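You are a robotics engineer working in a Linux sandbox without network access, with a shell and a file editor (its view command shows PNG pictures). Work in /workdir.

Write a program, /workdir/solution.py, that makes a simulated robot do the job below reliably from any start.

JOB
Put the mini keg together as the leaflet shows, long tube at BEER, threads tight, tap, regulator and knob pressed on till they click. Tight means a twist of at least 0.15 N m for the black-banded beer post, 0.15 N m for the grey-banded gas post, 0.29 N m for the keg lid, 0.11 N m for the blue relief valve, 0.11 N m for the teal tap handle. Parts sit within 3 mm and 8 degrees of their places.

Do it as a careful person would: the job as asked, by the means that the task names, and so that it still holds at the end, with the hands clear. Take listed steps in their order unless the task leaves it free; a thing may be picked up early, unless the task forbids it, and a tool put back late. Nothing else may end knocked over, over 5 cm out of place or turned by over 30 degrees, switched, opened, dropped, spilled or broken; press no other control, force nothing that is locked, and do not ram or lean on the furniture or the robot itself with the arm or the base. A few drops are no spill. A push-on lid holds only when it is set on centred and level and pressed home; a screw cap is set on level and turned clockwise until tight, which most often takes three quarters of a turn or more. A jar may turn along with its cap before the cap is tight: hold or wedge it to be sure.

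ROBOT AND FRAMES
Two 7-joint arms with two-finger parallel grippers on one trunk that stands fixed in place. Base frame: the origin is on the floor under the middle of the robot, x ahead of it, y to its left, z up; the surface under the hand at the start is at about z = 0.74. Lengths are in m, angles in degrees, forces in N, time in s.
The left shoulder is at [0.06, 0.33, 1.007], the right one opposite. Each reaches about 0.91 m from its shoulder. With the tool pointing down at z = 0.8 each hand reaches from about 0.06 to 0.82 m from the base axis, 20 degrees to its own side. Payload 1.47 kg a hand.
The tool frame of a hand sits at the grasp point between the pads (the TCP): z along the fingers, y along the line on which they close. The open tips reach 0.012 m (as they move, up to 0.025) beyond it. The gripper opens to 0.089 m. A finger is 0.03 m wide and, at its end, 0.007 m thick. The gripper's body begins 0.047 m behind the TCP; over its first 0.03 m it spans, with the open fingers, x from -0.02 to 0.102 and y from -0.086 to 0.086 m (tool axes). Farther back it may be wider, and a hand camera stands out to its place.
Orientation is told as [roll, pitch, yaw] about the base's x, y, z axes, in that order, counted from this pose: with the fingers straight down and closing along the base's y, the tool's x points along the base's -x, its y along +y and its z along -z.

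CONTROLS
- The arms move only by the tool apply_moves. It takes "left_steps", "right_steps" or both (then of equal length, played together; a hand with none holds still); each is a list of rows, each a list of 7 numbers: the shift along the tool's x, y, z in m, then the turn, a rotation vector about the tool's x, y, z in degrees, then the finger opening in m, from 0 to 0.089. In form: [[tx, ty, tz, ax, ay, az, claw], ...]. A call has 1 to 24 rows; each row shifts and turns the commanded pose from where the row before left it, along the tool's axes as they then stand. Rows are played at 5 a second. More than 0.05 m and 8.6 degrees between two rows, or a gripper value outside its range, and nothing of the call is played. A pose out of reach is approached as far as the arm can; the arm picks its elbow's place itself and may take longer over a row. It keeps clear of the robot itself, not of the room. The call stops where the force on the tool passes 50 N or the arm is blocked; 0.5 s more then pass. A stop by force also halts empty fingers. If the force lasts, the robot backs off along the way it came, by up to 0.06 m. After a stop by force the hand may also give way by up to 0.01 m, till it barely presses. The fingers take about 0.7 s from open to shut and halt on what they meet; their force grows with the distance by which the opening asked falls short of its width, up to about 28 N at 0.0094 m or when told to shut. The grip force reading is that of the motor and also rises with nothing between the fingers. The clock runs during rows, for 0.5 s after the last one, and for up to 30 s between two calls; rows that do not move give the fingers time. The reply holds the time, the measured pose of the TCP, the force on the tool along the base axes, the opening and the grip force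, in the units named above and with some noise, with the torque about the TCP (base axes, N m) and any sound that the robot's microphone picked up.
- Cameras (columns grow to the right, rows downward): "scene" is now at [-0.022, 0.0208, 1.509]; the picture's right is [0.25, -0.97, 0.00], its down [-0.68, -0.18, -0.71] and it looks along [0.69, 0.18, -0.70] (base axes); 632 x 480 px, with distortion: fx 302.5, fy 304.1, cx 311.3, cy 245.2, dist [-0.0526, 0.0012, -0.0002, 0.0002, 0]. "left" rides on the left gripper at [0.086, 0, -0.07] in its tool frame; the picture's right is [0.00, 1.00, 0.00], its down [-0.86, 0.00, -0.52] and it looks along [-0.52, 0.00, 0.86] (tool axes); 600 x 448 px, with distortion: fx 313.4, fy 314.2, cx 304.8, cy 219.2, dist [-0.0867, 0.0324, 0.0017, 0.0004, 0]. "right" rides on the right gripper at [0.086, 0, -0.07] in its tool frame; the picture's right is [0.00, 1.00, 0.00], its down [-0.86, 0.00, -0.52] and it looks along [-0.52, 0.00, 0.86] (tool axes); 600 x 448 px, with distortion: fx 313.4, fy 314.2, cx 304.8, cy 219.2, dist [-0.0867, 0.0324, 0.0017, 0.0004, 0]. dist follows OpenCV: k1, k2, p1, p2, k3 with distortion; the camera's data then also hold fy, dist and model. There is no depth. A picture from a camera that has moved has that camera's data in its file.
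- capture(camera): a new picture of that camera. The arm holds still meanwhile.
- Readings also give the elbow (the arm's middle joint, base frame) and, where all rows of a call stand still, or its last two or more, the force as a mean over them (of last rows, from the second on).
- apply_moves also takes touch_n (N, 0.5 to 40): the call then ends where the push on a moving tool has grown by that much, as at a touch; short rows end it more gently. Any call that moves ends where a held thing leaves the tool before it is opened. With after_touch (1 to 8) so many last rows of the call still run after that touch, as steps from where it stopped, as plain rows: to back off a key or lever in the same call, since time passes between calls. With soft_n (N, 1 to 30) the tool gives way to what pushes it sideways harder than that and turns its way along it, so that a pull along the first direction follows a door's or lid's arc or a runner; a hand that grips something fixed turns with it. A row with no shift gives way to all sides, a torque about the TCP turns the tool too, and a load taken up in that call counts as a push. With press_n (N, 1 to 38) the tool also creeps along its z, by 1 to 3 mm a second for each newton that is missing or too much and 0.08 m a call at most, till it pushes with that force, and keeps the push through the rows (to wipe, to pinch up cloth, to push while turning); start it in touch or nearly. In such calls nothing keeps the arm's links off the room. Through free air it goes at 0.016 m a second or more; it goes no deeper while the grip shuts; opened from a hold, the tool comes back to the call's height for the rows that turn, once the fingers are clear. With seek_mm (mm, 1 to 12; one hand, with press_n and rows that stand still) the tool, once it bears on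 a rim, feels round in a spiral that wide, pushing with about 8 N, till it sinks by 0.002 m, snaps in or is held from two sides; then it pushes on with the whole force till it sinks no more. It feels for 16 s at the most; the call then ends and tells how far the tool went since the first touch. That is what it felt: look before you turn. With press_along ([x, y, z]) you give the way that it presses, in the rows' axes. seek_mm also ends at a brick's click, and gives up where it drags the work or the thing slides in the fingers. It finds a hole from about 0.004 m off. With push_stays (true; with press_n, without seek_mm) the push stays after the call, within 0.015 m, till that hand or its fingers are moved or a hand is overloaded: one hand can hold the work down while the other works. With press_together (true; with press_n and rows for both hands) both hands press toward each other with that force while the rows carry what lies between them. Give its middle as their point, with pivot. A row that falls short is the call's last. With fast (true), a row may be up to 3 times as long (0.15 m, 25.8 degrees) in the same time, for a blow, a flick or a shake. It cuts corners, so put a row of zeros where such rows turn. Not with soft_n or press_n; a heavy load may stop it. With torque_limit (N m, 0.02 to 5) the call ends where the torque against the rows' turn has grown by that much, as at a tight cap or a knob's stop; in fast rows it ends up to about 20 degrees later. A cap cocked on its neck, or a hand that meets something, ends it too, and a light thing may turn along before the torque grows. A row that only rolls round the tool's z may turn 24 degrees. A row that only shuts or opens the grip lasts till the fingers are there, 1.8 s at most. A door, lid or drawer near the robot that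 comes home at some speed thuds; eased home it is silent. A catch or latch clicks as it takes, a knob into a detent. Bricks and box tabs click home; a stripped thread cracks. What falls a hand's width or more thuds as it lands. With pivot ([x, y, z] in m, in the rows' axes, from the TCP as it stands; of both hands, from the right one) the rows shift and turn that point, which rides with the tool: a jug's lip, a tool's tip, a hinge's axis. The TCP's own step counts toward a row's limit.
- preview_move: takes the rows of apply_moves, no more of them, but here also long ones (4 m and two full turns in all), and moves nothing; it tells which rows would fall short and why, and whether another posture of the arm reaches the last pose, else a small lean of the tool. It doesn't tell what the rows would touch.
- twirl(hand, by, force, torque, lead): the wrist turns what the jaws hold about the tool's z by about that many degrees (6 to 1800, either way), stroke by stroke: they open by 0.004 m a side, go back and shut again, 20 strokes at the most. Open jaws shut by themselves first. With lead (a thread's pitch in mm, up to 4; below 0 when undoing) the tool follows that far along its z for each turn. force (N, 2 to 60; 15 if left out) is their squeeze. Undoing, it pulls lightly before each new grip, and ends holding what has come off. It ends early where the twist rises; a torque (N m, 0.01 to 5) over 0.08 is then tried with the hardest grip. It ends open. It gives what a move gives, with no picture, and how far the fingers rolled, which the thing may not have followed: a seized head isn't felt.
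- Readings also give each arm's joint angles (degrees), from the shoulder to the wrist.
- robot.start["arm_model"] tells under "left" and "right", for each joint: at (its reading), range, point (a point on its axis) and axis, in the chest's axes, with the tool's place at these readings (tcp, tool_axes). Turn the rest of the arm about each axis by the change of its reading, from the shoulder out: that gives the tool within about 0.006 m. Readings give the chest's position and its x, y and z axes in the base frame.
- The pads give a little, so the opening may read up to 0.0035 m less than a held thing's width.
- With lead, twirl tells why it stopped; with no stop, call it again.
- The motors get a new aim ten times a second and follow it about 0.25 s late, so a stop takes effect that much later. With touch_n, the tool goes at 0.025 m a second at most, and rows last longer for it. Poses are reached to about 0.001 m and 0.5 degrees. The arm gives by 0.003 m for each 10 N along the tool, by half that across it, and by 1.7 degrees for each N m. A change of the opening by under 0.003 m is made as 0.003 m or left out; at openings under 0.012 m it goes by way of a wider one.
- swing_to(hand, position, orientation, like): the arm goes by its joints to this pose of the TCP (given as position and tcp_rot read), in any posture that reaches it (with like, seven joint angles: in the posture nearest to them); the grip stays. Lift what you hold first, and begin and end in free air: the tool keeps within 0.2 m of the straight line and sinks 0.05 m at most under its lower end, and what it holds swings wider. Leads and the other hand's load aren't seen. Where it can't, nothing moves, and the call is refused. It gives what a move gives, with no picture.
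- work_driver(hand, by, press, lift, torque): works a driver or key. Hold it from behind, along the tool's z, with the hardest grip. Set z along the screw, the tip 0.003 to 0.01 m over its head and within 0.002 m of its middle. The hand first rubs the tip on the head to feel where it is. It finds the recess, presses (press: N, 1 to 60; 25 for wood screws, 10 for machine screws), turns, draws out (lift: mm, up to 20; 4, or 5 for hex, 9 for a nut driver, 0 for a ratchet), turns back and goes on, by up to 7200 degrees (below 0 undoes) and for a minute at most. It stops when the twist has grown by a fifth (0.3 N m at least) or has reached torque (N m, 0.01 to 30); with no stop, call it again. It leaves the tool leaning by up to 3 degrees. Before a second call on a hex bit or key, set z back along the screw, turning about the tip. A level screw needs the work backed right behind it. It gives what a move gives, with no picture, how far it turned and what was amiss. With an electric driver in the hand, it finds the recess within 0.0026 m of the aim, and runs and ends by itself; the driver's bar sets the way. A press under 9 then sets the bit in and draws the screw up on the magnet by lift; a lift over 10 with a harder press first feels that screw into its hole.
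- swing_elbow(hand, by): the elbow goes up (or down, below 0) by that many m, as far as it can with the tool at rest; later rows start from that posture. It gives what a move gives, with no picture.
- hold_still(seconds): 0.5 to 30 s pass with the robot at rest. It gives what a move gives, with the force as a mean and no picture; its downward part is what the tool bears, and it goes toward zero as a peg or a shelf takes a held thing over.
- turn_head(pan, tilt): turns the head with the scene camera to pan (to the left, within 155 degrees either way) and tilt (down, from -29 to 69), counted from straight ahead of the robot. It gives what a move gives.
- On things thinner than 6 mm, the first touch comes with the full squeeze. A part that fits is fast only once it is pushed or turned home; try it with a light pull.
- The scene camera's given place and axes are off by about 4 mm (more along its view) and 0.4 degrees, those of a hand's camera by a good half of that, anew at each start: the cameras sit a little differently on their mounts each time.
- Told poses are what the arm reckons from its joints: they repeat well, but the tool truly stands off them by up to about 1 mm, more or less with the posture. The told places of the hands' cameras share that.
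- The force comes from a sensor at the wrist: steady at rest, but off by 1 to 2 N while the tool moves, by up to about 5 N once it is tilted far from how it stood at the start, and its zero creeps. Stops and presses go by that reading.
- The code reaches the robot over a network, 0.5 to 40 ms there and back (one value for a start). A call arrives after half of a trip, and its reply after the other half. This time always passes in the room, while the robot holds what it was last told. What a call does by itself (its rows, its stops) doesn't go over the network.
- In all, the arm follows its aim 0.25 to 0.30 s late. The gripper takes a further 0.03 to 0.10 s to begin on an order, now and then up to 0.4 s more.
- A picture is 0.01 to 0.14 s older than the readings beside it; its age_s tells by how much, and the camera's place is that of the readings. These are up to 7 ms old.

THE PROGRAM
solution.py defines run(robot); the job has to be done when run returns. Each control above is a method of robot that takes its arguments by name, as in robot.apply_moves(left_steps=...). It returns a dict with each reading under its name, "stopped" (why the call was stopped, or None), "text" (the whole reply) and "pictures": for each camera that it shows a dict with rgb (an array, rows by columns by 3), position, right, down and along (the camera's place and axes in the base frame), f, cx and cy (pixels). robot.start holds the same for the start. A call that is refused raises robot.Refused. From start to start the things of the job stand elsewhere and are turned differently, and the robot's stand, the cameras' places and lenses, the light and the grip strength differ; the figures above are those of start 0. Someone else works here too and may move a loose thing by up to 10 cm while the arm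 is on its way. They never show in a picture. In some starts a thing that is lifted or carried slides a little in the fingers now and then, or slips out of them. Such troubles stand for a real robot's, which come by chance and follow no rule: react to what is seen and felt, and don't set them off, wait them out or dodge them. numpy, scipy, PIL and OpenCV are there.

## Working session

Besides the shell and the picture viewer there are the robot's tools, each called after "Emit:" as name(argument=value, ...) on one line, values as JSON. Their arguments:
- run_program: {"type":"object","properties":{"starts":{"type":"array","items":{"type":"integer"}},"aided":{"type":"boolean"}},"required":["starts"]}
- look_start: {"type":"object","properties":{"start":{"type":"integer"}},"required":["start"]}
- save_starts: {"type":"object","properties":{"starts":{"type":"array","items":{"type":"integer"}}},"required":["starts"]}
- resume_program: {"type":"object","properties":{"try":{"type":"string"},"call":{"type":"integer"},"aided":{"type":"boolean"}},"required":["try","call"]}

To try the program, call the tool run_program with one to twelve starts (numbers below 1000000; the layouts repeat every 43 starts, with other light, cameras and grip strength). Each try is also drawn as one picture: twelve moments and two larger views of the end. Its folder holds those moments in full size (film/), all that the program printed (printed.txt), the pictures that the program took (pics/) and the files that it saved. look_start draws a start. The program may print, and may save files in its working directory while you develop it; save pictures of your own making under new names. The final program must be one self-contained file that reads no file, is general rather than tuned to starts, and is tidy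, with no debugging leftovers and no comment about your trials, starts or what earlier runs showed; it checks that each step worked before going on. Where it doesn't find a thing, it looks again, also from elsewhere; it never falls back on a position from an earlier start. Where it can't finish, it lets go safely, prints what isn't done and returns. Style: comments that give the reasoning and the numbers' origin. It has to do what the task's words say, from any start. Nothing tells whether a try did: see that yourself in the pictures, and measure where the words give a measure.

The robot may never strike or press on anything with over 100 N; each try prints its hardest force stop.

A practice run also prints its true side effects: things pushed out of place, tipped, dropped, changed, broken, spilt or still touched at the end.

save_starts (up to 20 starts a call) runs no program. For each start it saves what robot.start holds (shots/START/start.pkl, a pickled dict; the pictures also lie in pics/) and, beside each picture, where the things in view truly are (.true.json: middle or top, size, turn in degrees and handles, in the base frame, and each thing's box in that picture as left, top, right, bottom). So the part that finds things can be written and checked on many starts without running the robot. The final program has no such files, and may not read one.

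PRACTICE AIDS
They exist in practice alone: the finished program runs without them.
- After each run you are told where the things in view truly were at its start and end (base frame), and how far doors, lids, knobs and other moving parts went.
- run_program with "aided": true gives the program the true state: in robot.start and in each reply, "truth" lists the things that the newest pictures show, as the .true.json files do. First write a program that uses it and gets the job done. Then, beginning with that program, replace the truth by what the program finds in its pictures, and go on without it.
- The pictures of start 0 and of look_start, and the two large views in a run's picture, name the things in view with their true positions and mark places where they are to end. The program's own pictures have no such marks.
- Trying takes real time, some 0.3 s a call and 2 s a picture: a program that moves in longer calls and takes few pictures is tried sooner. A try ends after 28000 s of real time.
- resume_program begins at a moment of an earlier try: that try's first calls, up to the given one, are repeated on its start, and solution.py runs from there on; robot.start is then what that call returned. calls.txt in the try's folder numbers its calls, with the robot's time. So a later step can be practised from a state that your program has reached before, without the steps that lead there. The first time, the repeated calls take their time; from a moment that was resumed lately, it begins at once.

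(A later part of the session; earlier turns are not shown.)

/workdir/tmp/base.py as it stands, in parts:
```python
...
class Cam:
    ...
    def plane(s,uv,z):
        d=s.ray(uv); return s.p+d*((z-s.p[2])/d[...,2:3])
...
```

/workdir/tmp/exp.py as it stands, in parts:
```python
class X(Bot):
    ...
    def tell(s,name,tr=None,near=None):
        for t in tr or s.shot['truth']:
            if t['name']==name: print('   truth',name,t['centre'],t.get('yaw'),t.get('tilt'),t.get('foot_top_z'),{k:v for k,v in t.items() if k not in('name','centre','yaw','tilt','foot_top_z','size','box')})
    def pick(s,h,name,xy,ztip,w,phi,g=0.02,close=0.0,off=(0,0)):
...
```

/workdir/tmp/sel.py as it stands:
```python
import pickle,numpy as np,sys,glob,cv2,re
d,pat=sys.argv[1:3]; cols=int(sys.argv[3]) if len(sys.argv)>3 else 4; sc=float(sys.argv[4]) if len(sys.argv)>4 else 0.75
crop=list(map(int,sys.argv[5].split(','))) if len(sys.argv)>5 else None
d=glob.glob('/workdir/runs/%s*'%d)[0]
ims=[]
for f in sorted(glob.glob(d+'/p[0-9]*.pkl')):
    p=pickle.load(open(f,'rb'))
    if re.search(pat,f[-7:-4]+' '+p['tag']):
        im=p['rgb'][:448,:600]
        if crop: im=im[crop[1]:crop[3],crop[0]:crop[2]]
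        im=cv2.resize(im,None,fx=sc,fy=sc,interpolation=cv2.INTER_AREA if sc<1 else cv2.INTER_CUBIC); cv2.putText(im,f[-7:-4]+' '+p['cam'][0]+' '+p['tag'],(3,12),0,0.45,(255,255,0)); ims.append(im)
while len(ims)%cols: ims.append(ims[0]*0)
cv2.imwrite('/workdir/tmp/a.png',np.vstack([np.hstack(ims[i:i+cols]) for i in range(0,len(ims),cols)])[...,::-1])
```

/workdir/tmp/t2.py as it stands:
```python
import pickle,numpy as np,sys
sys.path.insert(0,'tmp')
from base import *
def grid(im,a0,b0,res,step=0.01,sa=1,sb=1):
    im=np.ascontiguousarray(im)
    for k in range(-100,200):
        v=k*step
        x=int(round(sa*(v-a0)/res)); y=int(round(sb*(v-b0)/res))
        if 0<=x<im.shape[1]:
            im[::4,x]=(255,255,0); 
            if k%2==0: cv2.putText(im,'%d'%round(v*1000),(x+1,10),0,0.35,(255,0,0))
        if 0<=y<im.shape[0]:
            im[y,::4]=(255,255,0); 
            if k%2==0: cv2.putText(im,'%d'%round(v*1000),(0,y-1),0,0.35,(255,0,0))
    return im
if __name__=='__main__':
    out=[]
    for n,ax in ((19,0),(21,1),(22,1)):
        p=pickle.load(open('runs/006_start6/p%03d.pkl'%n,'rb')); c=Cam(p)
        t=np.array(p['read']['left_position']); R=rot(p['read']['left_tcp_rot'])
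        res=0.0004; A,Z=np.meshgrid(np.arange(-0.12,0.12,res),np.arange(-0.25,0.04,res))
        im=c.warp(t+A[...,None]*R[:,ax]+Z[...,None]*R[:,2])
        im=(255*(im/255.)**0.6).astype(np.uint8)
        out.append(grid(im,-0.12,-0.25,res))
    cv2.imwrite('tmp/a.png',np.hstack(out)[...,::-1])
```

```bash
cd /workdir; python3 - <<'EOF'
import pickle,glob
s=pickle.load(open('shots/0/start.pkl','rb'))
import pprint
for h in ('left','right'):
    m=s['arm_model'][h]
    pprint.pprint(m,width=200,compact=True)
EOF
python3 tmp/sel.py 015_start11 'keg|table' 4 0.66
```

```text
{'at': [-52.52, -13.69, 0.84, 103.96, 0.2, 89.75, 128.35],
 'axis': [[0.0, 0.0, -1.0], [-0.7936, 0.6085, 0.0], [0.144, 0.1878, -0.9716], [-0.7848, 0.6197, 0.0035], [-0.6197, -0.7848, 0.0047], [-0.7848, 0.6197, 0.0], [0.0002, 0.0002, 1.0]],
 'point': [[0.06, 0.33, 0.0], [0.06, 0.33, 0.0], [0.0178, 0.275, 0.2847], [0.0494, 0.315, 0.2971], [0.2621, 0.5839, 0.373], [0.2621, 0.5839, 0.373], [0.3092, 0.6435, 0.276]],
 'range': [[-175.0, 175.0], [-116.0, 118.0], [-175.0, 175.0], [-3.0, 181.0], [-175.0, 175.0], [-95.0, 178.0], [-175.0, 175.0]],
 'slides': [False, False, False, False, False, False, False],
 'tcp': [0.3092, 0.6435, 0.1262],
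 'tool_axes': [[-1.0, -0.0009, 0.0002], [-0.0009, 1.0, -0.0002], [-0.0002, -0.0002, -1.0]]}
{'at': [26.6, -4.05, 4.18, 110.04, 0.3, 74.02, -149.31],
 'axis': [[0.0, 0.0, 1.0], [-0.4478, 0.8942, 0.0], [-0.0632, -0.0316, 0.9975], [-0.5116, 0.8592, -0.0052], [0.8267, 0.4906, -0.2755], [-0.5103, 0.86, -0.0001], [-0.0002, -0.0002, -1.0]],
 'point': [[0.06, -0.33, 0.0], [0.06, -0.33, 0.0], [0.0415, -0.3393, 0.2923], [0.0865, -0.3125, 0.296], [0.3878, -0.1332, 0.2761], [0.3878, -0.1332, 0.2761], [0.4531, -0.0944, 0.1791]],
 'range': [[-175.0, 175.0], [-116.0, 118.0], [-175.0, 175.0], [-3.0, 181.0], [-175.0, 175.0], [-95.0, 178.0], [-175.0, 175.0]],
 'slides': [False, False, False, False, False, False, False],
 'tcp': [0.4531, -0.0944, 0.0293],
 'tool_axes': [[-1.0, 0.0, 0.0002], [0.0, 1.0, -0.0002], [-0.0002, -0.0002, -1.0]]}
```

View /workdir/tmp/a.png

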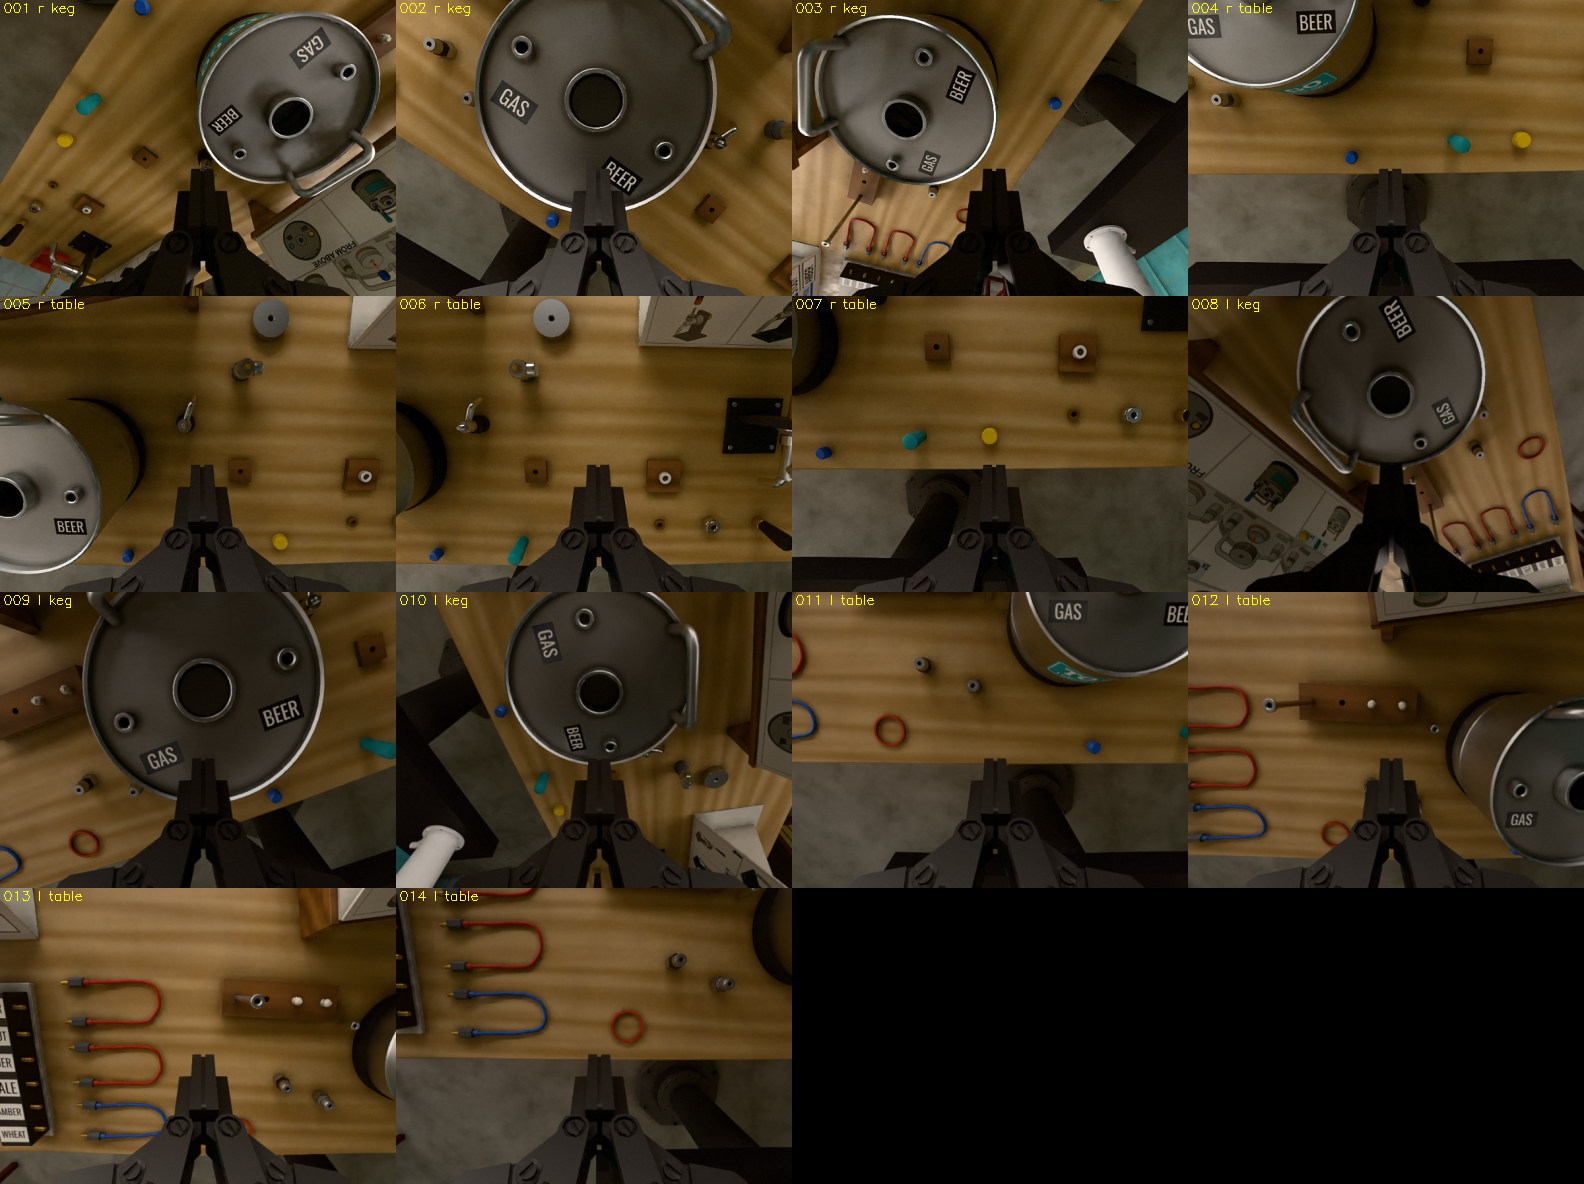

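```bash
cd /workdir; cat tmp/t5.py; python3 tmp/t5.py; python3 -c "
import cv2; print(cv2.imread('/workdir/tmp/a.png').shape)"
```

```text
import pickle,numpy as np,sys,glob
sys.path.insert(0,'tmp')
from base import *
from t2 import grid
P=[pickle.load(open(f,'rb')) for f in sorted(glob.glob('runs/008_start14/p*.pkl'))]
out=[];und=[]
for p in P:
    if p['tag'].endswith('side'):
        h='left' if p['cam']=='right' else 'right'; c=Cam(p)
        t=np.array(p['read'][h+'_position']); R=rot(p['read'][h+'_tcp_rot'])
        z0=0.11 if 'long' in p['tag'] else -0.005
        res=0.00015; w=0.032 if 'lid' in p['tag'] else 0.021; A,Z=np.meshgrid(np.arange(-w,w,res),z0+np.arange(0,0.08,res))
        im=c.warp(t+A[...,None]*R[:,1]+Z[...,None]*R[:,2])
        im=(255*(im/255.)**0.7).astype(np.uint8)
        out.append(grid(im,-w,z0,res,0.005))
    if p['tag'].endswith('under'): und.append(p['rgb'][0:260,130:480])
cv2.imwrite('tmp/a.png',np.vstack([cv2.copyMakeBorder(r,0,0,0,2000-r.shape[1],0) for r in (np.hstack(out[:5]),np.hstack(out[5:]))])[...,::-1])
cv2.imwrite('tmp/b.png',np.vstack([np.hstack(und[:5]),np.hstack(und[5:10])])[...,::-1])
(1068, 2000, 3)
```

View /workdir/tmp/a.png

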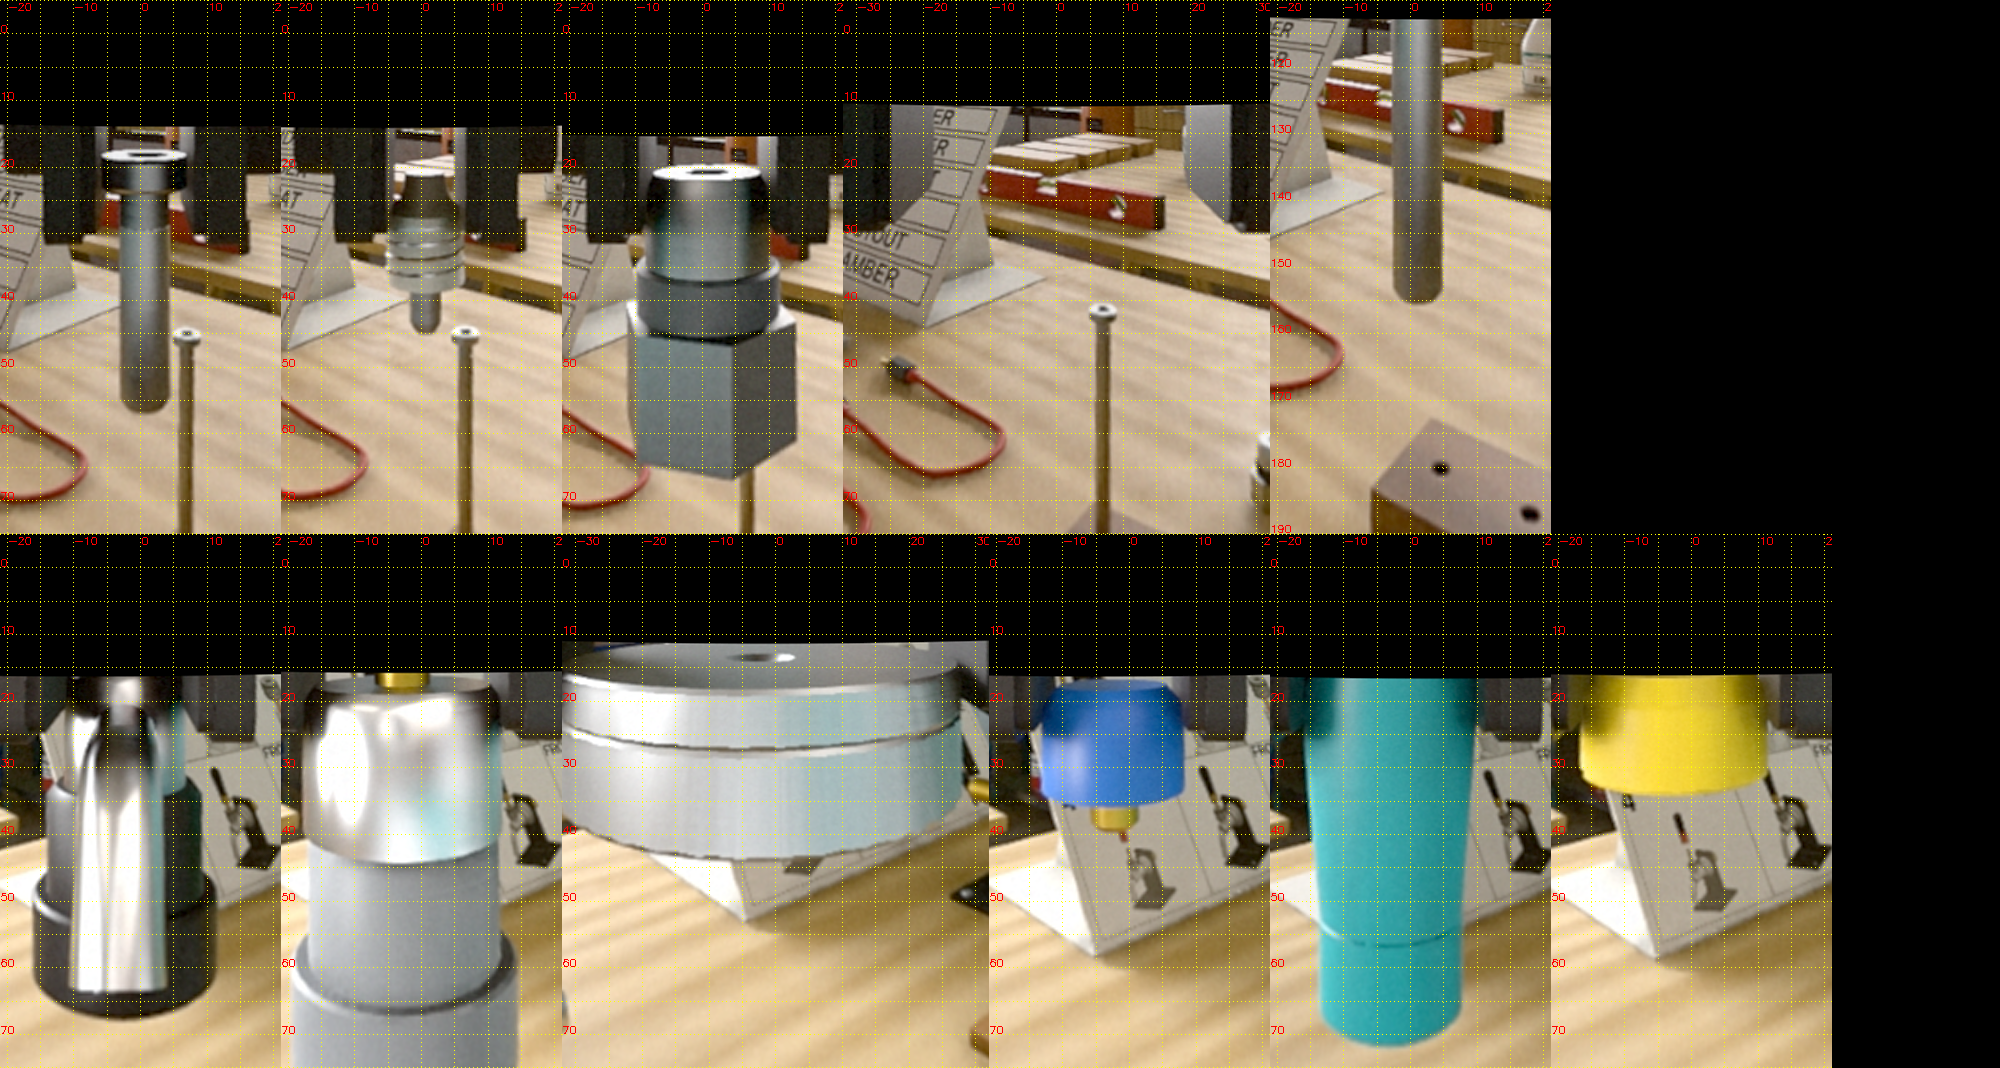

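```bash
mkdir -p /workdir/src; cd /workdir; cat > src/a_head.py <<'EOF'
import cv2
import numpy as np
from scipy.optimize import least_squares
from scipy.spatial.transform import Rotation

MM = 0.001
UP = np.array([0.0, 0.0, 1.0])
TABLE = 0.74


def wrap(angle):
    return (angle + 180.0) % 360.0 - 180.0


def unit(v):
    return v / np.maximum(np.linalg.norm(v, axis=-1, keepdims=True), 1e-12)


def level(azimuth):
    """Horizontal unit vector(s) at an azimuth in degrees."""
    a = np.radians(azimuth)
    return np.stack([np.cos(a), np.sin(a), 0 * a], -1)


def bearing(v):
    return np.degrees(np.arctan2(v[..., 1], v[..., 0]))


def at_height(point, z):
    return np.array([point[0], point[1], z])


def apart(a, b):
    """Horizontal distance."""
    return np.linalg.norm((a - b)[..., :2], axis=-1)


def square_grid(radius, step):
    line = np.arange(-round(radius / step), round(radius / step) + 1) * step
    return np.stack(np.meshgrid(line, line, indexing="ij"), -1).reshape(-1, 2)
EOF
cat > src/b_shape.py <<'EOF'


# ---------------------------------------------------------------------------------------------- shapes

PAINTS = ["steel", "dark", "grey", "white", "red", "blue", "teal", "yellow"]


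class Shape:
    """A turned solid. Bands are (top, radius below, radius above, paint) in mm from the foot up;
    bores are the radii of the openings in its foot and its top."""

    def __init__(self, bands, bores=(0, 0), ring=False):
        lows = [0] + [band[0] for band in bands[:-1]]
        self.bands = [(z * MM, top * MM, r0 * MM, r1 * MM, paint) for z, (top, r0, r1, paint) in zip(lows, bands)]
        self.bores = [r * MM for r in bores]
        self.ring = ring
        self.height = self.bands[-1][1]
        self.radius = max(max(band[2:4]) for band in self.bands)
        self.templates = {}

    def radius_at(self, z):
        heights = [h for band in self.bands for h in (band[0], band[1] - 1e-6)]
        return np.interp(z, heights, [r for band in self.bands for r in band[2:4]], left=0, right=0)

    def in_sight(self, points, eye):
        """Marches from each point toward the eye and tells whether the solid is out of the way."""
        rays = points[:, None] + unit(eye - points)[:, None] * np.geomspace(0.7 * MM, 0.15, 24)[:, None]
        return (np.hypot(rays[..., 0], rays[..., 1]) > self.radius_at(rays[..., 2]) - 0.1 * MM).all(1)

    def outline(self, eye, spacing):
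        """Points and tangents on the contours and rims seen from an eye in the shape's xz plane."""
        points, tangents = [], []

        def facing(z, r, slope, cosine):
            return eye[0] * cosine - r - slope * (eye[2] - z) > 0

        def rim(z, r, slopes=None):
            count = max(8, int(2 * np.pi * r / spacing))
            out = level((np.arange(count) + 0.5) * 360 / count)
            if slopes:  # a smooth joint shows only where the surface turns away there
                out = out[facing(z, r, slopes[0], out[:, 0]) != facing(z, r, slopes[1], out[:, 0])]
            points.append(out * r + UP * z)
            tangents.append(np.cross(UP, out) * 2 * np.pi * r / count)

        below = None
        for z0, z1, r0, r1, paint in self.bands:
            slope, count = (r1 - r0) / (z1 - z0), min(14, max(1, round((z1 - z0) / spacing)))
            z = z0 + (np.arange(count) + 0.5) * (z1 - z0) / count
            cosine = (r0 + slope * (eye[2] - z0)) / max(eye[0], 1e-6)
            for side in (-1, 1) if abs(cosine) < 1 else ():
                out = level(side * np.degrees(np.arccos(cosine)))
                points.append(np.outer(r0 + slope * (z - z0), out) + np.outer(z, UP))
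                tangents.append(np.tile((out * slope + UP) * (z1 - z0) / count, (count, 1)))
            step = below is not None and abs(below[0] - r0) > 0.4 * MM
            rim(z0, r0, (below[1], slope) if below and not step and below[2] == paint else None)
            if step:
                rim(z0, below[0])
            below = (r1, slope, paint)
        rim(self.height, below[0])
        for z, r in zip((0, self.height), self.bores):
            if r:
                rim(z, r)
        points, tangents = np.vstack(points), np.vstack(tangents)
        seen = self.in_sight(points, eye)
        return points[seen], tangents[seen]

    def patches(self, eye, count):
        """Points spread evenly over what the eye sees of the surface, each with its paint."""
        rings = []  # height, radius, normal's radial and axial part, area, paint
        inner = self.bores[0]
        rings += [] if self.ring or not inner else [(0, inner / 2, 0, -1, inner ** 2, "dark")]
        below = "dark"
        for z0, z1, r0, r1, paint in self.bands + [(self.height, self.height, self.bores[1], 0, None)]:
            for share in (0.3, 0.7):
                r = inner + share * (r0 - inner)
                rings.append((z0, r, 0, np.sign(inner - r0), r * abs(r0 - inner), paint if r0 > inner else below))
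                if paint:
                    r = r0 + share * (r1 - r0)
                    rings.append((z0 + share * (z1 - z0), r, 1, (r0 - r1) / (z1 - z0), r * (z1 - z0), paint))
            inner, below = r1, paint
        if self.bores[1] and not self.ring:
            rings.append((self.height, self.bores[1] / 2, 0, 1, self.bores[1] ** 2, "dark"))
        out = level(np.arange(7.5, 360, 15.0))
        points = np.vstack([out * r + UP * z for z, r, *_ in rings])
        normals = np.vstack([(out * radial + UP * axial) * area for _, _, radial, axial, area, _ in rings])
        paints = np.repeat([PAINTS.index(ring[5] or "dark") for ring in rings], len(out))
        shown = np.maximum((normals * unit(eye - points)).sum(1), 0) * self.in_sight(points, eye)
        picks = np.searchsorted(np.cumsum(shown), (np.arange(count) + 0.5) / count * shown.sum())
        return points[picks], paints[picks]

    def template(self, angle, distance, fine):
        """Outline and patches for an eye at this angle (degrees) off the axis and this distance from the middle."""
        key = (angle, distance, fine)
        if key not in self.templates:
            eye = UP * self.height / 2 + distance * np.array([np.sin(np.radians(angle)), 0, np.cos(np.radians(angle))])
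            spacing = max(self.radius / 3, 3 * MM) / (2.5 if fine else 1)
            self.templates[key] = self.outline(eye, spacing) + self.patches(eye, 48 if fine else 20)
        return self.templates[key]


def tube_shape(length):
    return Shape([(length - 5, 3.8, 3.8, "steel"), (length, 7, 7, "steel")], (2.6, 2.6))


def post_shape(band):
    return Shape([(18, 12.9, 12.9, "steel"), (25, 10.8, 10.8, band), (37, 9.7, 9.7, "steel"), (40, 9.7, 8, "steel")],
                 (7, 3))


SHAPES = {
    "long tube": tube_shape(145),
    "short tube": tube_shape(39),
    "poppet": Shape([(8, 2.3, 2.3, "white"), (16, 6, 6, "white"), (21, 5.5, 3.5, "white"), (25, 3.5, 3.2, "white")]),
    "gas post": post_shape("grey"),
    "beer post": post_shape("dark"),
    "gasket": Shape([(6, 29, 29, "red")], (24, 24), ring=True),
    "lid": Shape([(18, 29, 29, "steel")], (23, 4.2)),
    "valve": Shape([(6, 3.5, 3.5, "yellow"), (15, 10.5, 10.5, "blue"), (21, 10.5, 8.5, "blue")]),
    "tap": Shape([(15, 16, 16, "dark"), (30, 13.5, 13.5, "dark"), (52, 10.2, 10.2, "steel"), (64, 4, 4, "steel")],
                 (10, 0)),
    "regulator": Shape([(15, 16, 16, "grey"), (32, 14, 14, "grey"), (52, 14, 14, "steel"), (64, 3.5, 3.5, "yellow")],
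                       (10, 0)),
    "handle": Shape([(13, 10.3, 10.3, "teal"), (50, 10.3, 13, "teal"), (55, 13, 11, "teal")], (4.5, 0)),
    "knob": Shape([(10, 14, 14, "yellow"), (15, 14, 12.5, "yellow")], (3.7, 0)),
}
PORT = Shape([(12, 8, 8, "steel")], (0, 4.3))
NECK = Shape([(16, 23, 23, "steel")], (0, 19.7))
EOF
cat > src/c_view.py <<'EOF'


# ---------------------------------------------------------------------------------------------- pictures

class View:
    """One picture, freed of its distortion, with maps of edge direction and of paint."""

    def __init__(self, picture, mount=np.zeros(6)):
        self.focal = np.array([picture["f"], picture.get("fy", picture["f"])])
        self.centre = np.array([picture["cx"], picture["cy"]])
        left, _, right = np.linalg.svd(np.column_stack([picture["right"], picture["down"], picture["along"]]))
        self.told = np.array(picture["position"], float), left @ right
        self.remount(mount)
        lens = np.array([[self.focal[0], 0, self.centre[0]], [0, self.focal[1], self.centre[1]], [0, 0, 1]])
        size = picture["rgb"].shape[1::-1]
        maps = cv2.initUndistortRectifyMap(lens, np.array(picture.get("dist", np.zeros(5))), None, lens, size, cv2.CV_32F)
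        self.rgb = cv2.remap(picture["rgb"], *maps, cv2.INTER_CUBIC, borderMode=cv2.BORDER_REPLICATE).astype(np.float32)
        self.open = np.ones(self.rgb.shape[:2], np.float32)
        self.edges = {False: self.edge_map(1.0), True: self.edge_map(0.0)}

    def remount(self, mount):
        """Applies the mount's error: a shift and a turn in the camera's own axes."""
        position, axes = self.told
        self.position = position + axes @ mount[:3]
        self.axes = axes @ Rotation.from_rotvec(mount[3:]).as_matrix()

    def edge_map(self, blur):
        """Edge direction as a doubled-angle vector whose length saturates with the relative contrast."""
        smooth = cv2.GaussianBlur(self.rgb, (0, 0), 0.7)
        local = cv2.GaussianBlur(self.rgb.mean(2), (0, 0), 3)[..., None] + 12
        gx, gy = (cv2.Scharr(smooth, cv2.CV_32F, *d, scale=1 / 32) / local for d in ((1, 0), (0, 1)))
        tensor = np.dstack([(gx * gx - gy * gy).sum(2), 2 * (gx * gy).sum(2), (gx * gx + gy * gy).sum(2)])
        if blur:
            tensor = cv2.GaussianBlur(tensor, (0, 0), blur)
        power = tensor[..., 2:] + 1e-9
        return tensor[..., :2] / (np.sqrt(power) * (np.sqrt(power) + 0.12) if not blur else power + 0.08 ** 2)

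    def project(self, points):
        local = (points - self.position) @ self.axes
        return local[..., :2] / np.maximum(local[..., 2:], 1e-3) * self.focal + self.centre

    def ray(self, pixels):
        flat = (pixels - self.centre) / self.focal
        return np.concatenate([flat, np.ones_like(flat[..., :1])], -1) @ self.axes.T

    @staticmethod
    def sample(image, pixels):
        return cv2.remap(image, pixels.astype(np.float32), None, cv2.INTER_LINEAR)

    def frames(self, shape, feet, axes, fine):
        """Groups poses by the angle under which they are seen; yields their indices, frames and template."""
        sight = self.position - feet - axes * shape.height / 2
        distance = np.linalg.norm(sight, axis=1)
        along = (sight * axes).sum(1)
        toward = unit(sight - axes * along[:, None] + 1e-9)
        frames = np.stack([toward, np.cross(axes, toward), axes], 1)
        angle = np.degrees(np.arccos(np.clip(along / distance, -1, 1)))
        # A fine search is local, so one template serves it and the score has no jumps.
        angle = np.full(len(feet), np.round(np.median(angle) / 2) * 2) if fine else np.round(angle / 8) * 8
        reach = round(float(np.median(distance)), 2) if fine else 0.3
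        for value in np.unique(angle):
            group = np.flatnonzero(angle == value)
            for chunk in np.array_split(group, len(group) // 4000 + 1):
                yield chunk, frames[chunk], shape.template(value, reach, fine)

    def match(self, shape, feet, axes, fine=False):
        """For each pose: how well the edges follow the outline (-1 to 1) and the share of it that is in view."""
        fit, seen = np.zeros(len(feet)), np.zeros(len(feet))
        for index, frames, (points, tangents, _, _) in self.frames(shape, feet, np.broadcast_to(axes, feet.shape), fine):
            world = feet[index, None] + points @ frames
            pixels = self.project(world)
            run = self.project(world + tangents @ frames) - pixels
            length = np.linalg.norm(run, axis=-1) + 1e-6
            shown = self.sample(self.open, pixels) * length
            edge = self.sample(self.edges[fine], pixels)
            agree = (edge[..., 0] * (run[..., 1] ** 2 - run[..., 0] ** 2) - 2 * edge[..., 1] * run[..., 0] * run[..., 1])
            fit[index] = (agree / length ** 2 * shown).sum(1) / (shown.sum(1) + 1e-6)
            seen[index] = shown.sum(1) / length.sum(1)
        return fit, seen
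EOF
cat > tmp/dev.py <<'EOF'
import pickle,glob,sys,re,time
for _f in sorted(glob.glob('/workdir/src/[a-c]_*.py')): exec(open(_f).read())
np.set_printoptions(precision=4,suppress=True,linewidth=200)
NAMES={'long dip tube':'long tube','short dip tube':'short tube','poppet':'poppet','grey-banded gas post':'gas post','black-banded beer post':'beer post','lid gasket':'gasket','keg lid':'lid','blue relief valve':'valve','black beer tap':'tap','grey gas regulator':'regulator','teal tap handle':'handle','yellow pressure knob':'knob'}
def load(run,pat=''):
    out=[]
    for f in sorted(glob.glob(glob.glob('/workdir/runs/%s'%run)[0]+'/p[0-9]*.pkl')):
        p=pickle.load(open(f,'rb')); p['no']=f[-7:-4]
        if re.search(pat,p['no']+' '+p['tag']): out.append(p)
    return out
def truefoot(t):
    n=NAMES[t['name']]; c=np.array(t['centre']); off={'tap':0.016,'regulator':0.0045}.get(n,0)
    return at_height(c-off*level(np.array(t['yaw']-90.)),t['foot_top_z'][0])
def crop(v,shape,foot,axis=UP,size=260,half=None,draw=True,label=''):
    axis=np.array(axis,float); mid=foot+axis*shape.height/2; c=v.project(mid); d=np.linalg.norm(mid-v.position)
    half=half or 1.25*np.hypot(shape.radius,shape.height/2)/d*v.focal[0]+4; k=size/2/half
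    M=np.array([[k,0,size/2-k*c[0]],[0,k,size/2-k*c[1]]]); im=cv2.warpAffine(v.rgb,M,(size,size),flags=cv2.INTER_CUBIC)
    im=(255*np.clip(im/max(np.percentile(im,98),60),0,1)**0.8).astype(np.uint8)
    if draw:
      for idx,fr,(P,T,Q,pa) in v.frames(shape,foot[None],axis[None],True):
        for q in v.project(foot+P@fr[0]): cv2.circle(im,tuple(int(x) for x in np.round(16*(k*(q-c)+size/2))),8,(255,0,255),-1,cv2.LINE_AA,4)
    cv2.putText(im,label,(2,12),0,0.4,(255,255,0)); return im
def sheet(ims,cols,name='a'):
    ims=list(ims)
    while len(ims)%cols: ims.append(ims[0]*0)
    cv2.imwrite('/workdir/tmp/%s.png'%name,np.vstack([np.hstack(ims[i:i+cols]) for i in range(0,len(ims),cols)])[...,::-1])
def local(v,shape,foot,r=0.008,axis=UP):
    for rad,st,fine in ((r,0.0007,False),(0.0012,0.0003,True),(0.0003,0.0001,True)):
        g=square_grid(rad,st); F=foot+np.c_[g,0*g[:,0]]; s,_=v.match(shape,F,axis,fine); foot=F[s.argmax()]
    return foot,s.max()
EOF
cat > tmp/t7.py <<'EOF'
exec(open('/workdir/tmp/dev.py').read())
ims=[]
for run in ('009*','010*','011*','013*'):
  for p in load(run,'pre$'):
    n=p['tag'][:-4]
    if n not in NAMES: continue
    v=View(p); tcp=np.array(p['read'][p['cam']+'_position'])
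    t=min([t for t in p['truth'] if t['name']==n],key=lambda t:apart(np.array(t['centre']),tcp))
    t0=time.time(); f,s=local(v,SHAPES[NAMES[n]],truefoot(t)); print(n,(f-truefoot(t))*1000,s,time.time()-t0)
    ims.append(crop(v,SHAPES[NAMES[n]],f,size=380,label=n))
sheet(ims,5)
EOF
python3 tmp/t7.py
```

```text
long dip tube [-0.2  2.9  0. ] 0.4745240124488912 0.01966571807861328
short dip tube [0.2 3.9 0. ] 0.41511874953859945 0.01462411880493164
poppet [1.4 2.9 0. ] 0.5814456937203736 0.01611018180847168
poppet [1.6 2.2 0. ] 0.5346184203430161 0.006922483444213867
grey-banded gas post [-2.   1.8  0. ] 0.4984245277712507 0.022965192794799805
black-banded beer post [0.4 3.2 0. ] 0.5181377585281765 0.02368927001953125
keg lid [1.5 2.5 0. ] 0.3416595762423794 0.007553577423095703
blue relief valve [1.7 3.2 0. ] 0.6273507677905291 0.015861034393310547
black beer tap [2.9 2.1 0. ] 0.4604966667894293 0.023086071014404297
grey gas regulator [0.3 0.8 0. ] 0.2713607049209905 0.022145748138427734
black beer tap [2.6 2.2 0. ] 0.4589602816220468 0.017699241638183594
grey gas regulator [0.4 0.8 0. ] 0.27296046119870243 0.018864870071411133
teal tap handle [-1.   1.3  0. ] 0.5110849773580316 0.013724565505981445
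yellow pressure knob [-2.6  1.7  0. ] 0.4680370280032299 0.014367341995239258
```

View /workdir/tmp/a.png

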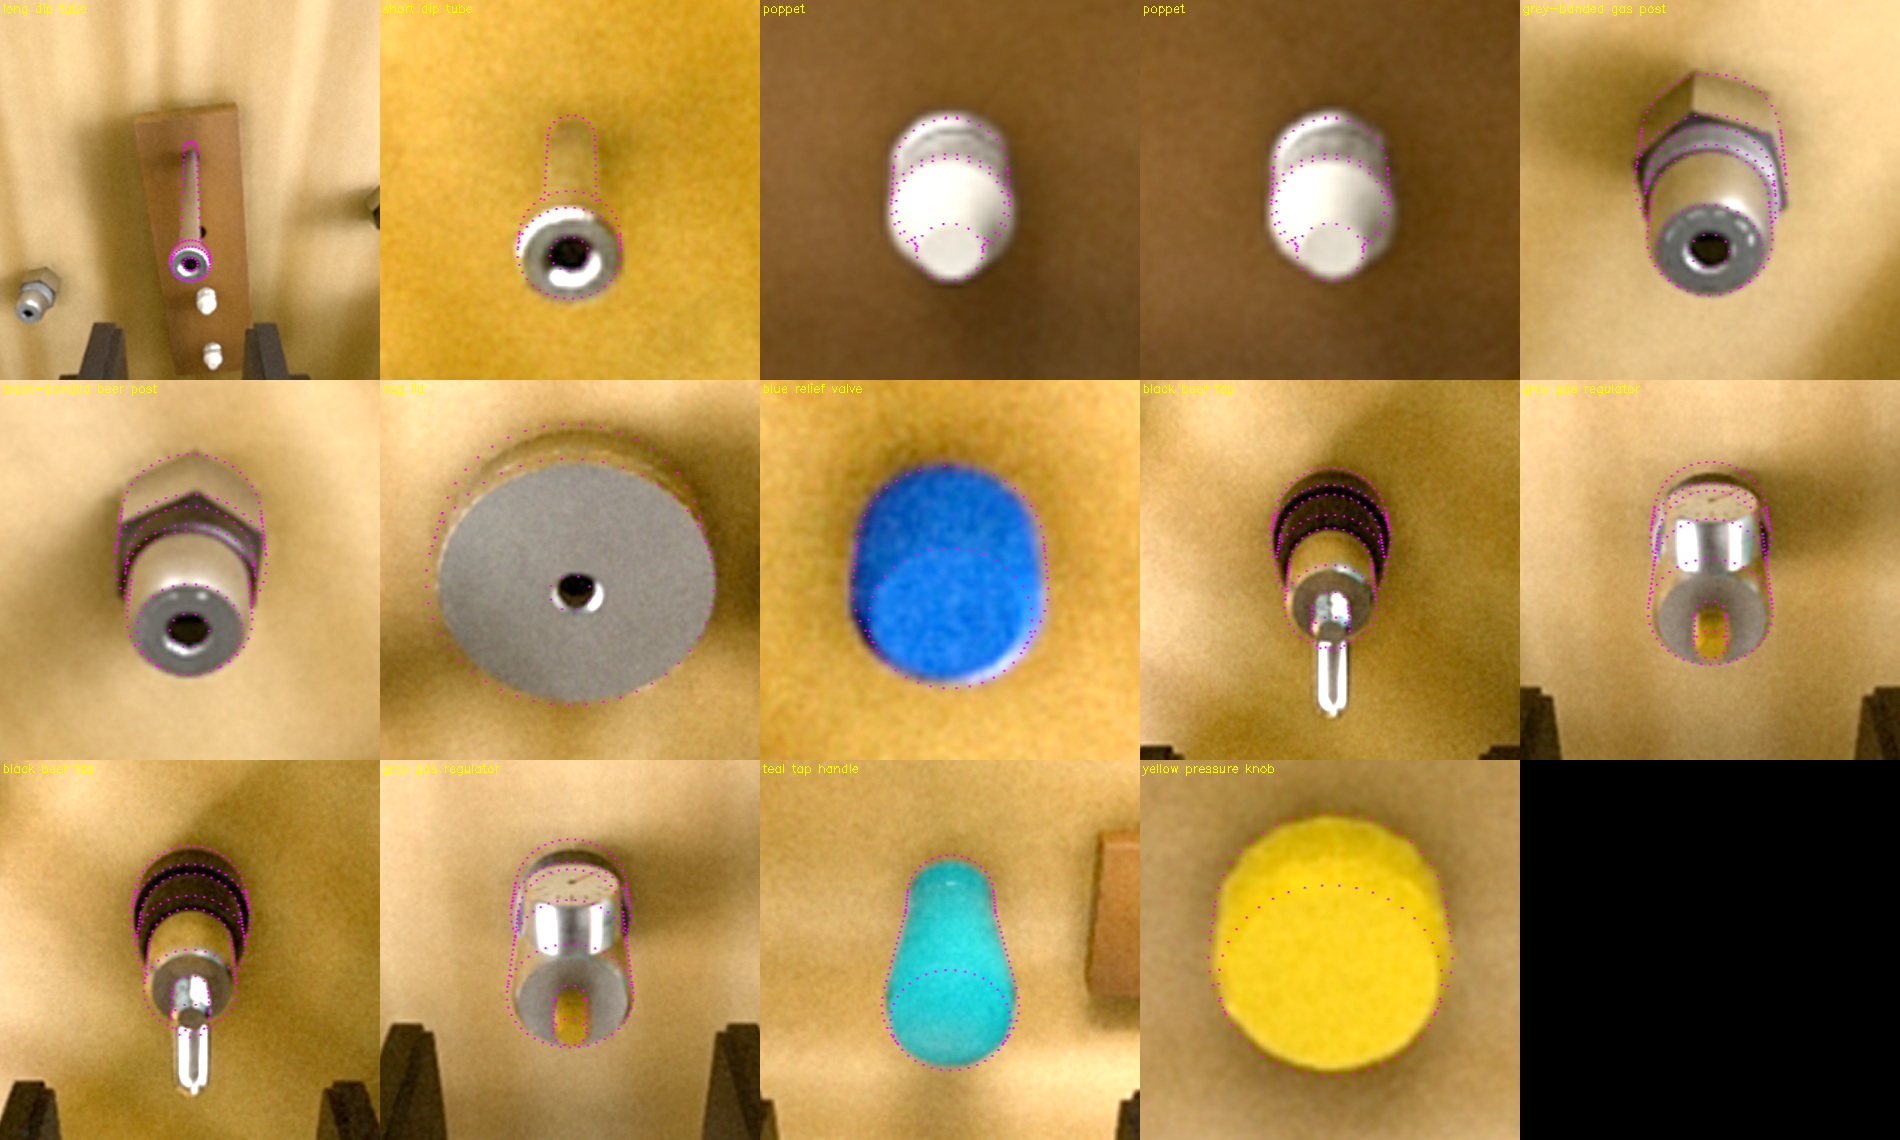

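```bash
cd /workdir; cat >> tmp/dev.py <<'EOF'
def kegtruth(ps):
    for p in ps:
        for t in p['truth'] or []:
            if t['name']=='mini keg': return np.array([*t['centre'][:2],0.9])
def calib(ps,k,shapes=None,verbose=False):
    vs=[View(p) for p in ps]; S=shapes or (PORT,NECK,PORT); mount=np.zeros(6); kp=np.array([k[0],k[1],0.])
    pts=lambda kp:[np.array([kp[0],kp[1],0.9])+s*0.068*level(np.array(90+kp[2])) for s in (-1,0,1)]
    for it in range(2):
        obs=[]
        for v in vs:
            v.remount(mount)
            for i,(sh,f) in enumerate(zip(S,pts(kp))):
                g,s=local(v,sh,f,0.009 if it==0 else 0.002); px=v.project(g+UP*sh.height)
                if s>0.25 and 10<px[0]<590 and 10<px[1]<(270 if abs(px[0]-300)<60 else 330): obs.append((v,i,px,s))
        def res(x):
            r=[]
            for v,i,px,s in obs:
                v.remount(x[:6]); r+=list((v.project(pts(x[6:])[i]+UP*S[i].height)-px)/0.5)
            return np.r_[r,x[:3]/0.003,x[3:6]/0.005]
        o=least_squares(res,np.r_[mount,kp],x_scale=[.001]*8+[.1],loss='soft_l1'); mount,kp=o.x[:6],o.x[6:]
    r=res(o.x)[:-6]*0.5
    if verbose: print('mount',mount*1000,'keg',(kp[:2]-k[:2])*1000,'%.2f'%kp[2],'n',len(obs),'rms %.2f'%r.std(),'s',np.round([o_[3] for o_ in obs],2))
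    return mount,kp,vs
EOF
cat > tmp/t8.py <<'EOF'
exec(open('/workdir/tmp/dev.py').read())
ims=[]
for st in (0,2,11,19,26,27,21):
  for h in ('left','right'):
    ps=[p for p in load('015_start%d'%st,'keg') if p['cam']==h]; k=kegtruth(ps)
    m,kp,vs=calib(ps,k,verbose=True)
    if st in (0,27):
      for v in vs[:2]:
        for s,sh in ((-1,PORT),(0,NECK),(1,PORT)): ims.append(crop(v,sh,np.array([kp[0],kp[1],0.9])+s*0.068*level(np.array(90+kp[2])),size=300))
sheet(ims,6)
EOF
python3 tmp/t8.py
```

```text
mount [-0.8085 -0.9448  2.9651 -3.032   4.3152  0.645 ] keg [0.3627 0.1847] 0.11 n 9 rms 0.57 s [0.64 0.64 0.7  0.63 0.68 0.67 0.67 0.66 0.63]
mount [-1.1624 -0.8359  2.0092 -3.7893  2.4473  4.451 ] keg [ 0.7954 -0.4681] -0.18 n 9 rms 0.64 s [0.59 0.69 0.61 0.63 0.69 0.66 0.67 0.59 0.61]
mount [-0.4756 -1.0898 -1.2097 -1.4444 -2.3341  0.4673] keg [0.7662 1.1004] 0.02 n 9 rms 0.36 s [0.61 0.63 0.54 0.63 0.65 0.61 0.56 0.64 0.63]
mount [ 0.7731 -0.1002 -1.9502  0.4639  0.3604  1.3135] keg [2.0096 0.7387] -0.13 n 9 rms 0.41 s [0.62 0.67 0.61 0.62 0.65 0.61 0.66 0.59 0.59]
mount [-2.1714 -0.6882 -1.8854 -6.7079  3.6693  0.8629] keg [-0.3679 -0.7256] -0.41 n 9 rms 0.50 s [0.67 0.61 0.67 0.63 0.69 0.69 0.6  0.66 0.75]
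mount [-1.0136 -1.3694  1.6472  1.1514  3.9551  1.164 ] keg [-1.4541  1.2771] 0.13 n 9 rms 0.27 s [0.57 0.72 0.67 0.61 0.72 0.64 0.66 0.65 0.65]
mount [-0.8596  1.2288 -3.4903 -7.9653  5.0805  3.3897] keg [0.2702 1.499 ] -0.18 n 9 rms 0.45 s [0.6  0.66 0.58 0.67 0.69 0.67 0.63 0.67 0.69]
mount [ 1.3162 -1.6444  0.0025 -5.109   1.4992  0.3154] keg [0.6862 2.015 ] -0.01 n 9 rms 0.32 s [0.65 0.69 0.6  0.67 0.71 0.66 0.74 0.6  0.62]
mount [-0.2873  0.4259 -2.1801 -2.0461  2.2193  2.0237] keg [-0.7339  1.6286] -0.01 n 9 rms 0.40 s [0.56 0.68 0.59 0.69 0.72 0.68 0.65 0.71 0.76]
mount [-0.8131 -1.0619 -0.2792 -7.7234  0.2101  3.8649] keg [-0.8296  2.0736] -0.32 n 9 rms 0.33 s [0.65 0.68 0.62 0.62 0.72 0.64 0.69 0.64 0.64]
mount [ 0.0421 -1.2259 -2.8524  0.0625 -0.3752  0.2152] keg [-0.2101  1.8627] -0.03 n 9 rms 0.44 s [0.63 0.67 0.63 0.64 0.65 0.67 0.61 0.68 0.67]
mount [-1.8093  0.21   -1.7333 -0.6781 -0.273   0.0617] keg [-0.8993  1.5593] 0.13 n 9 rms 0.38 s [0.61 0.68 0.59 0.66 0.67 0.6  0.72 0.64 0.62]
mount [-2.5148  1.0109  0.0717 -0.8272  1.3688  0.2898] keg [0.5161 0.8521] -0.03 n 9 rms 0.31 s [0.68 0.64 0.68 0.66 0.72 0.67 0.66 0.69 0.71]
mount [ 0.5096 -0.7717 -2.8119 -6.3241  1.7831  2.3413] keg [0.4836 1.5397] -0.26 n 9 rms 0.33 s [0.64 0.75 0.62 0.65 0.73 0.69 0.74 0.62 0.66]
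```

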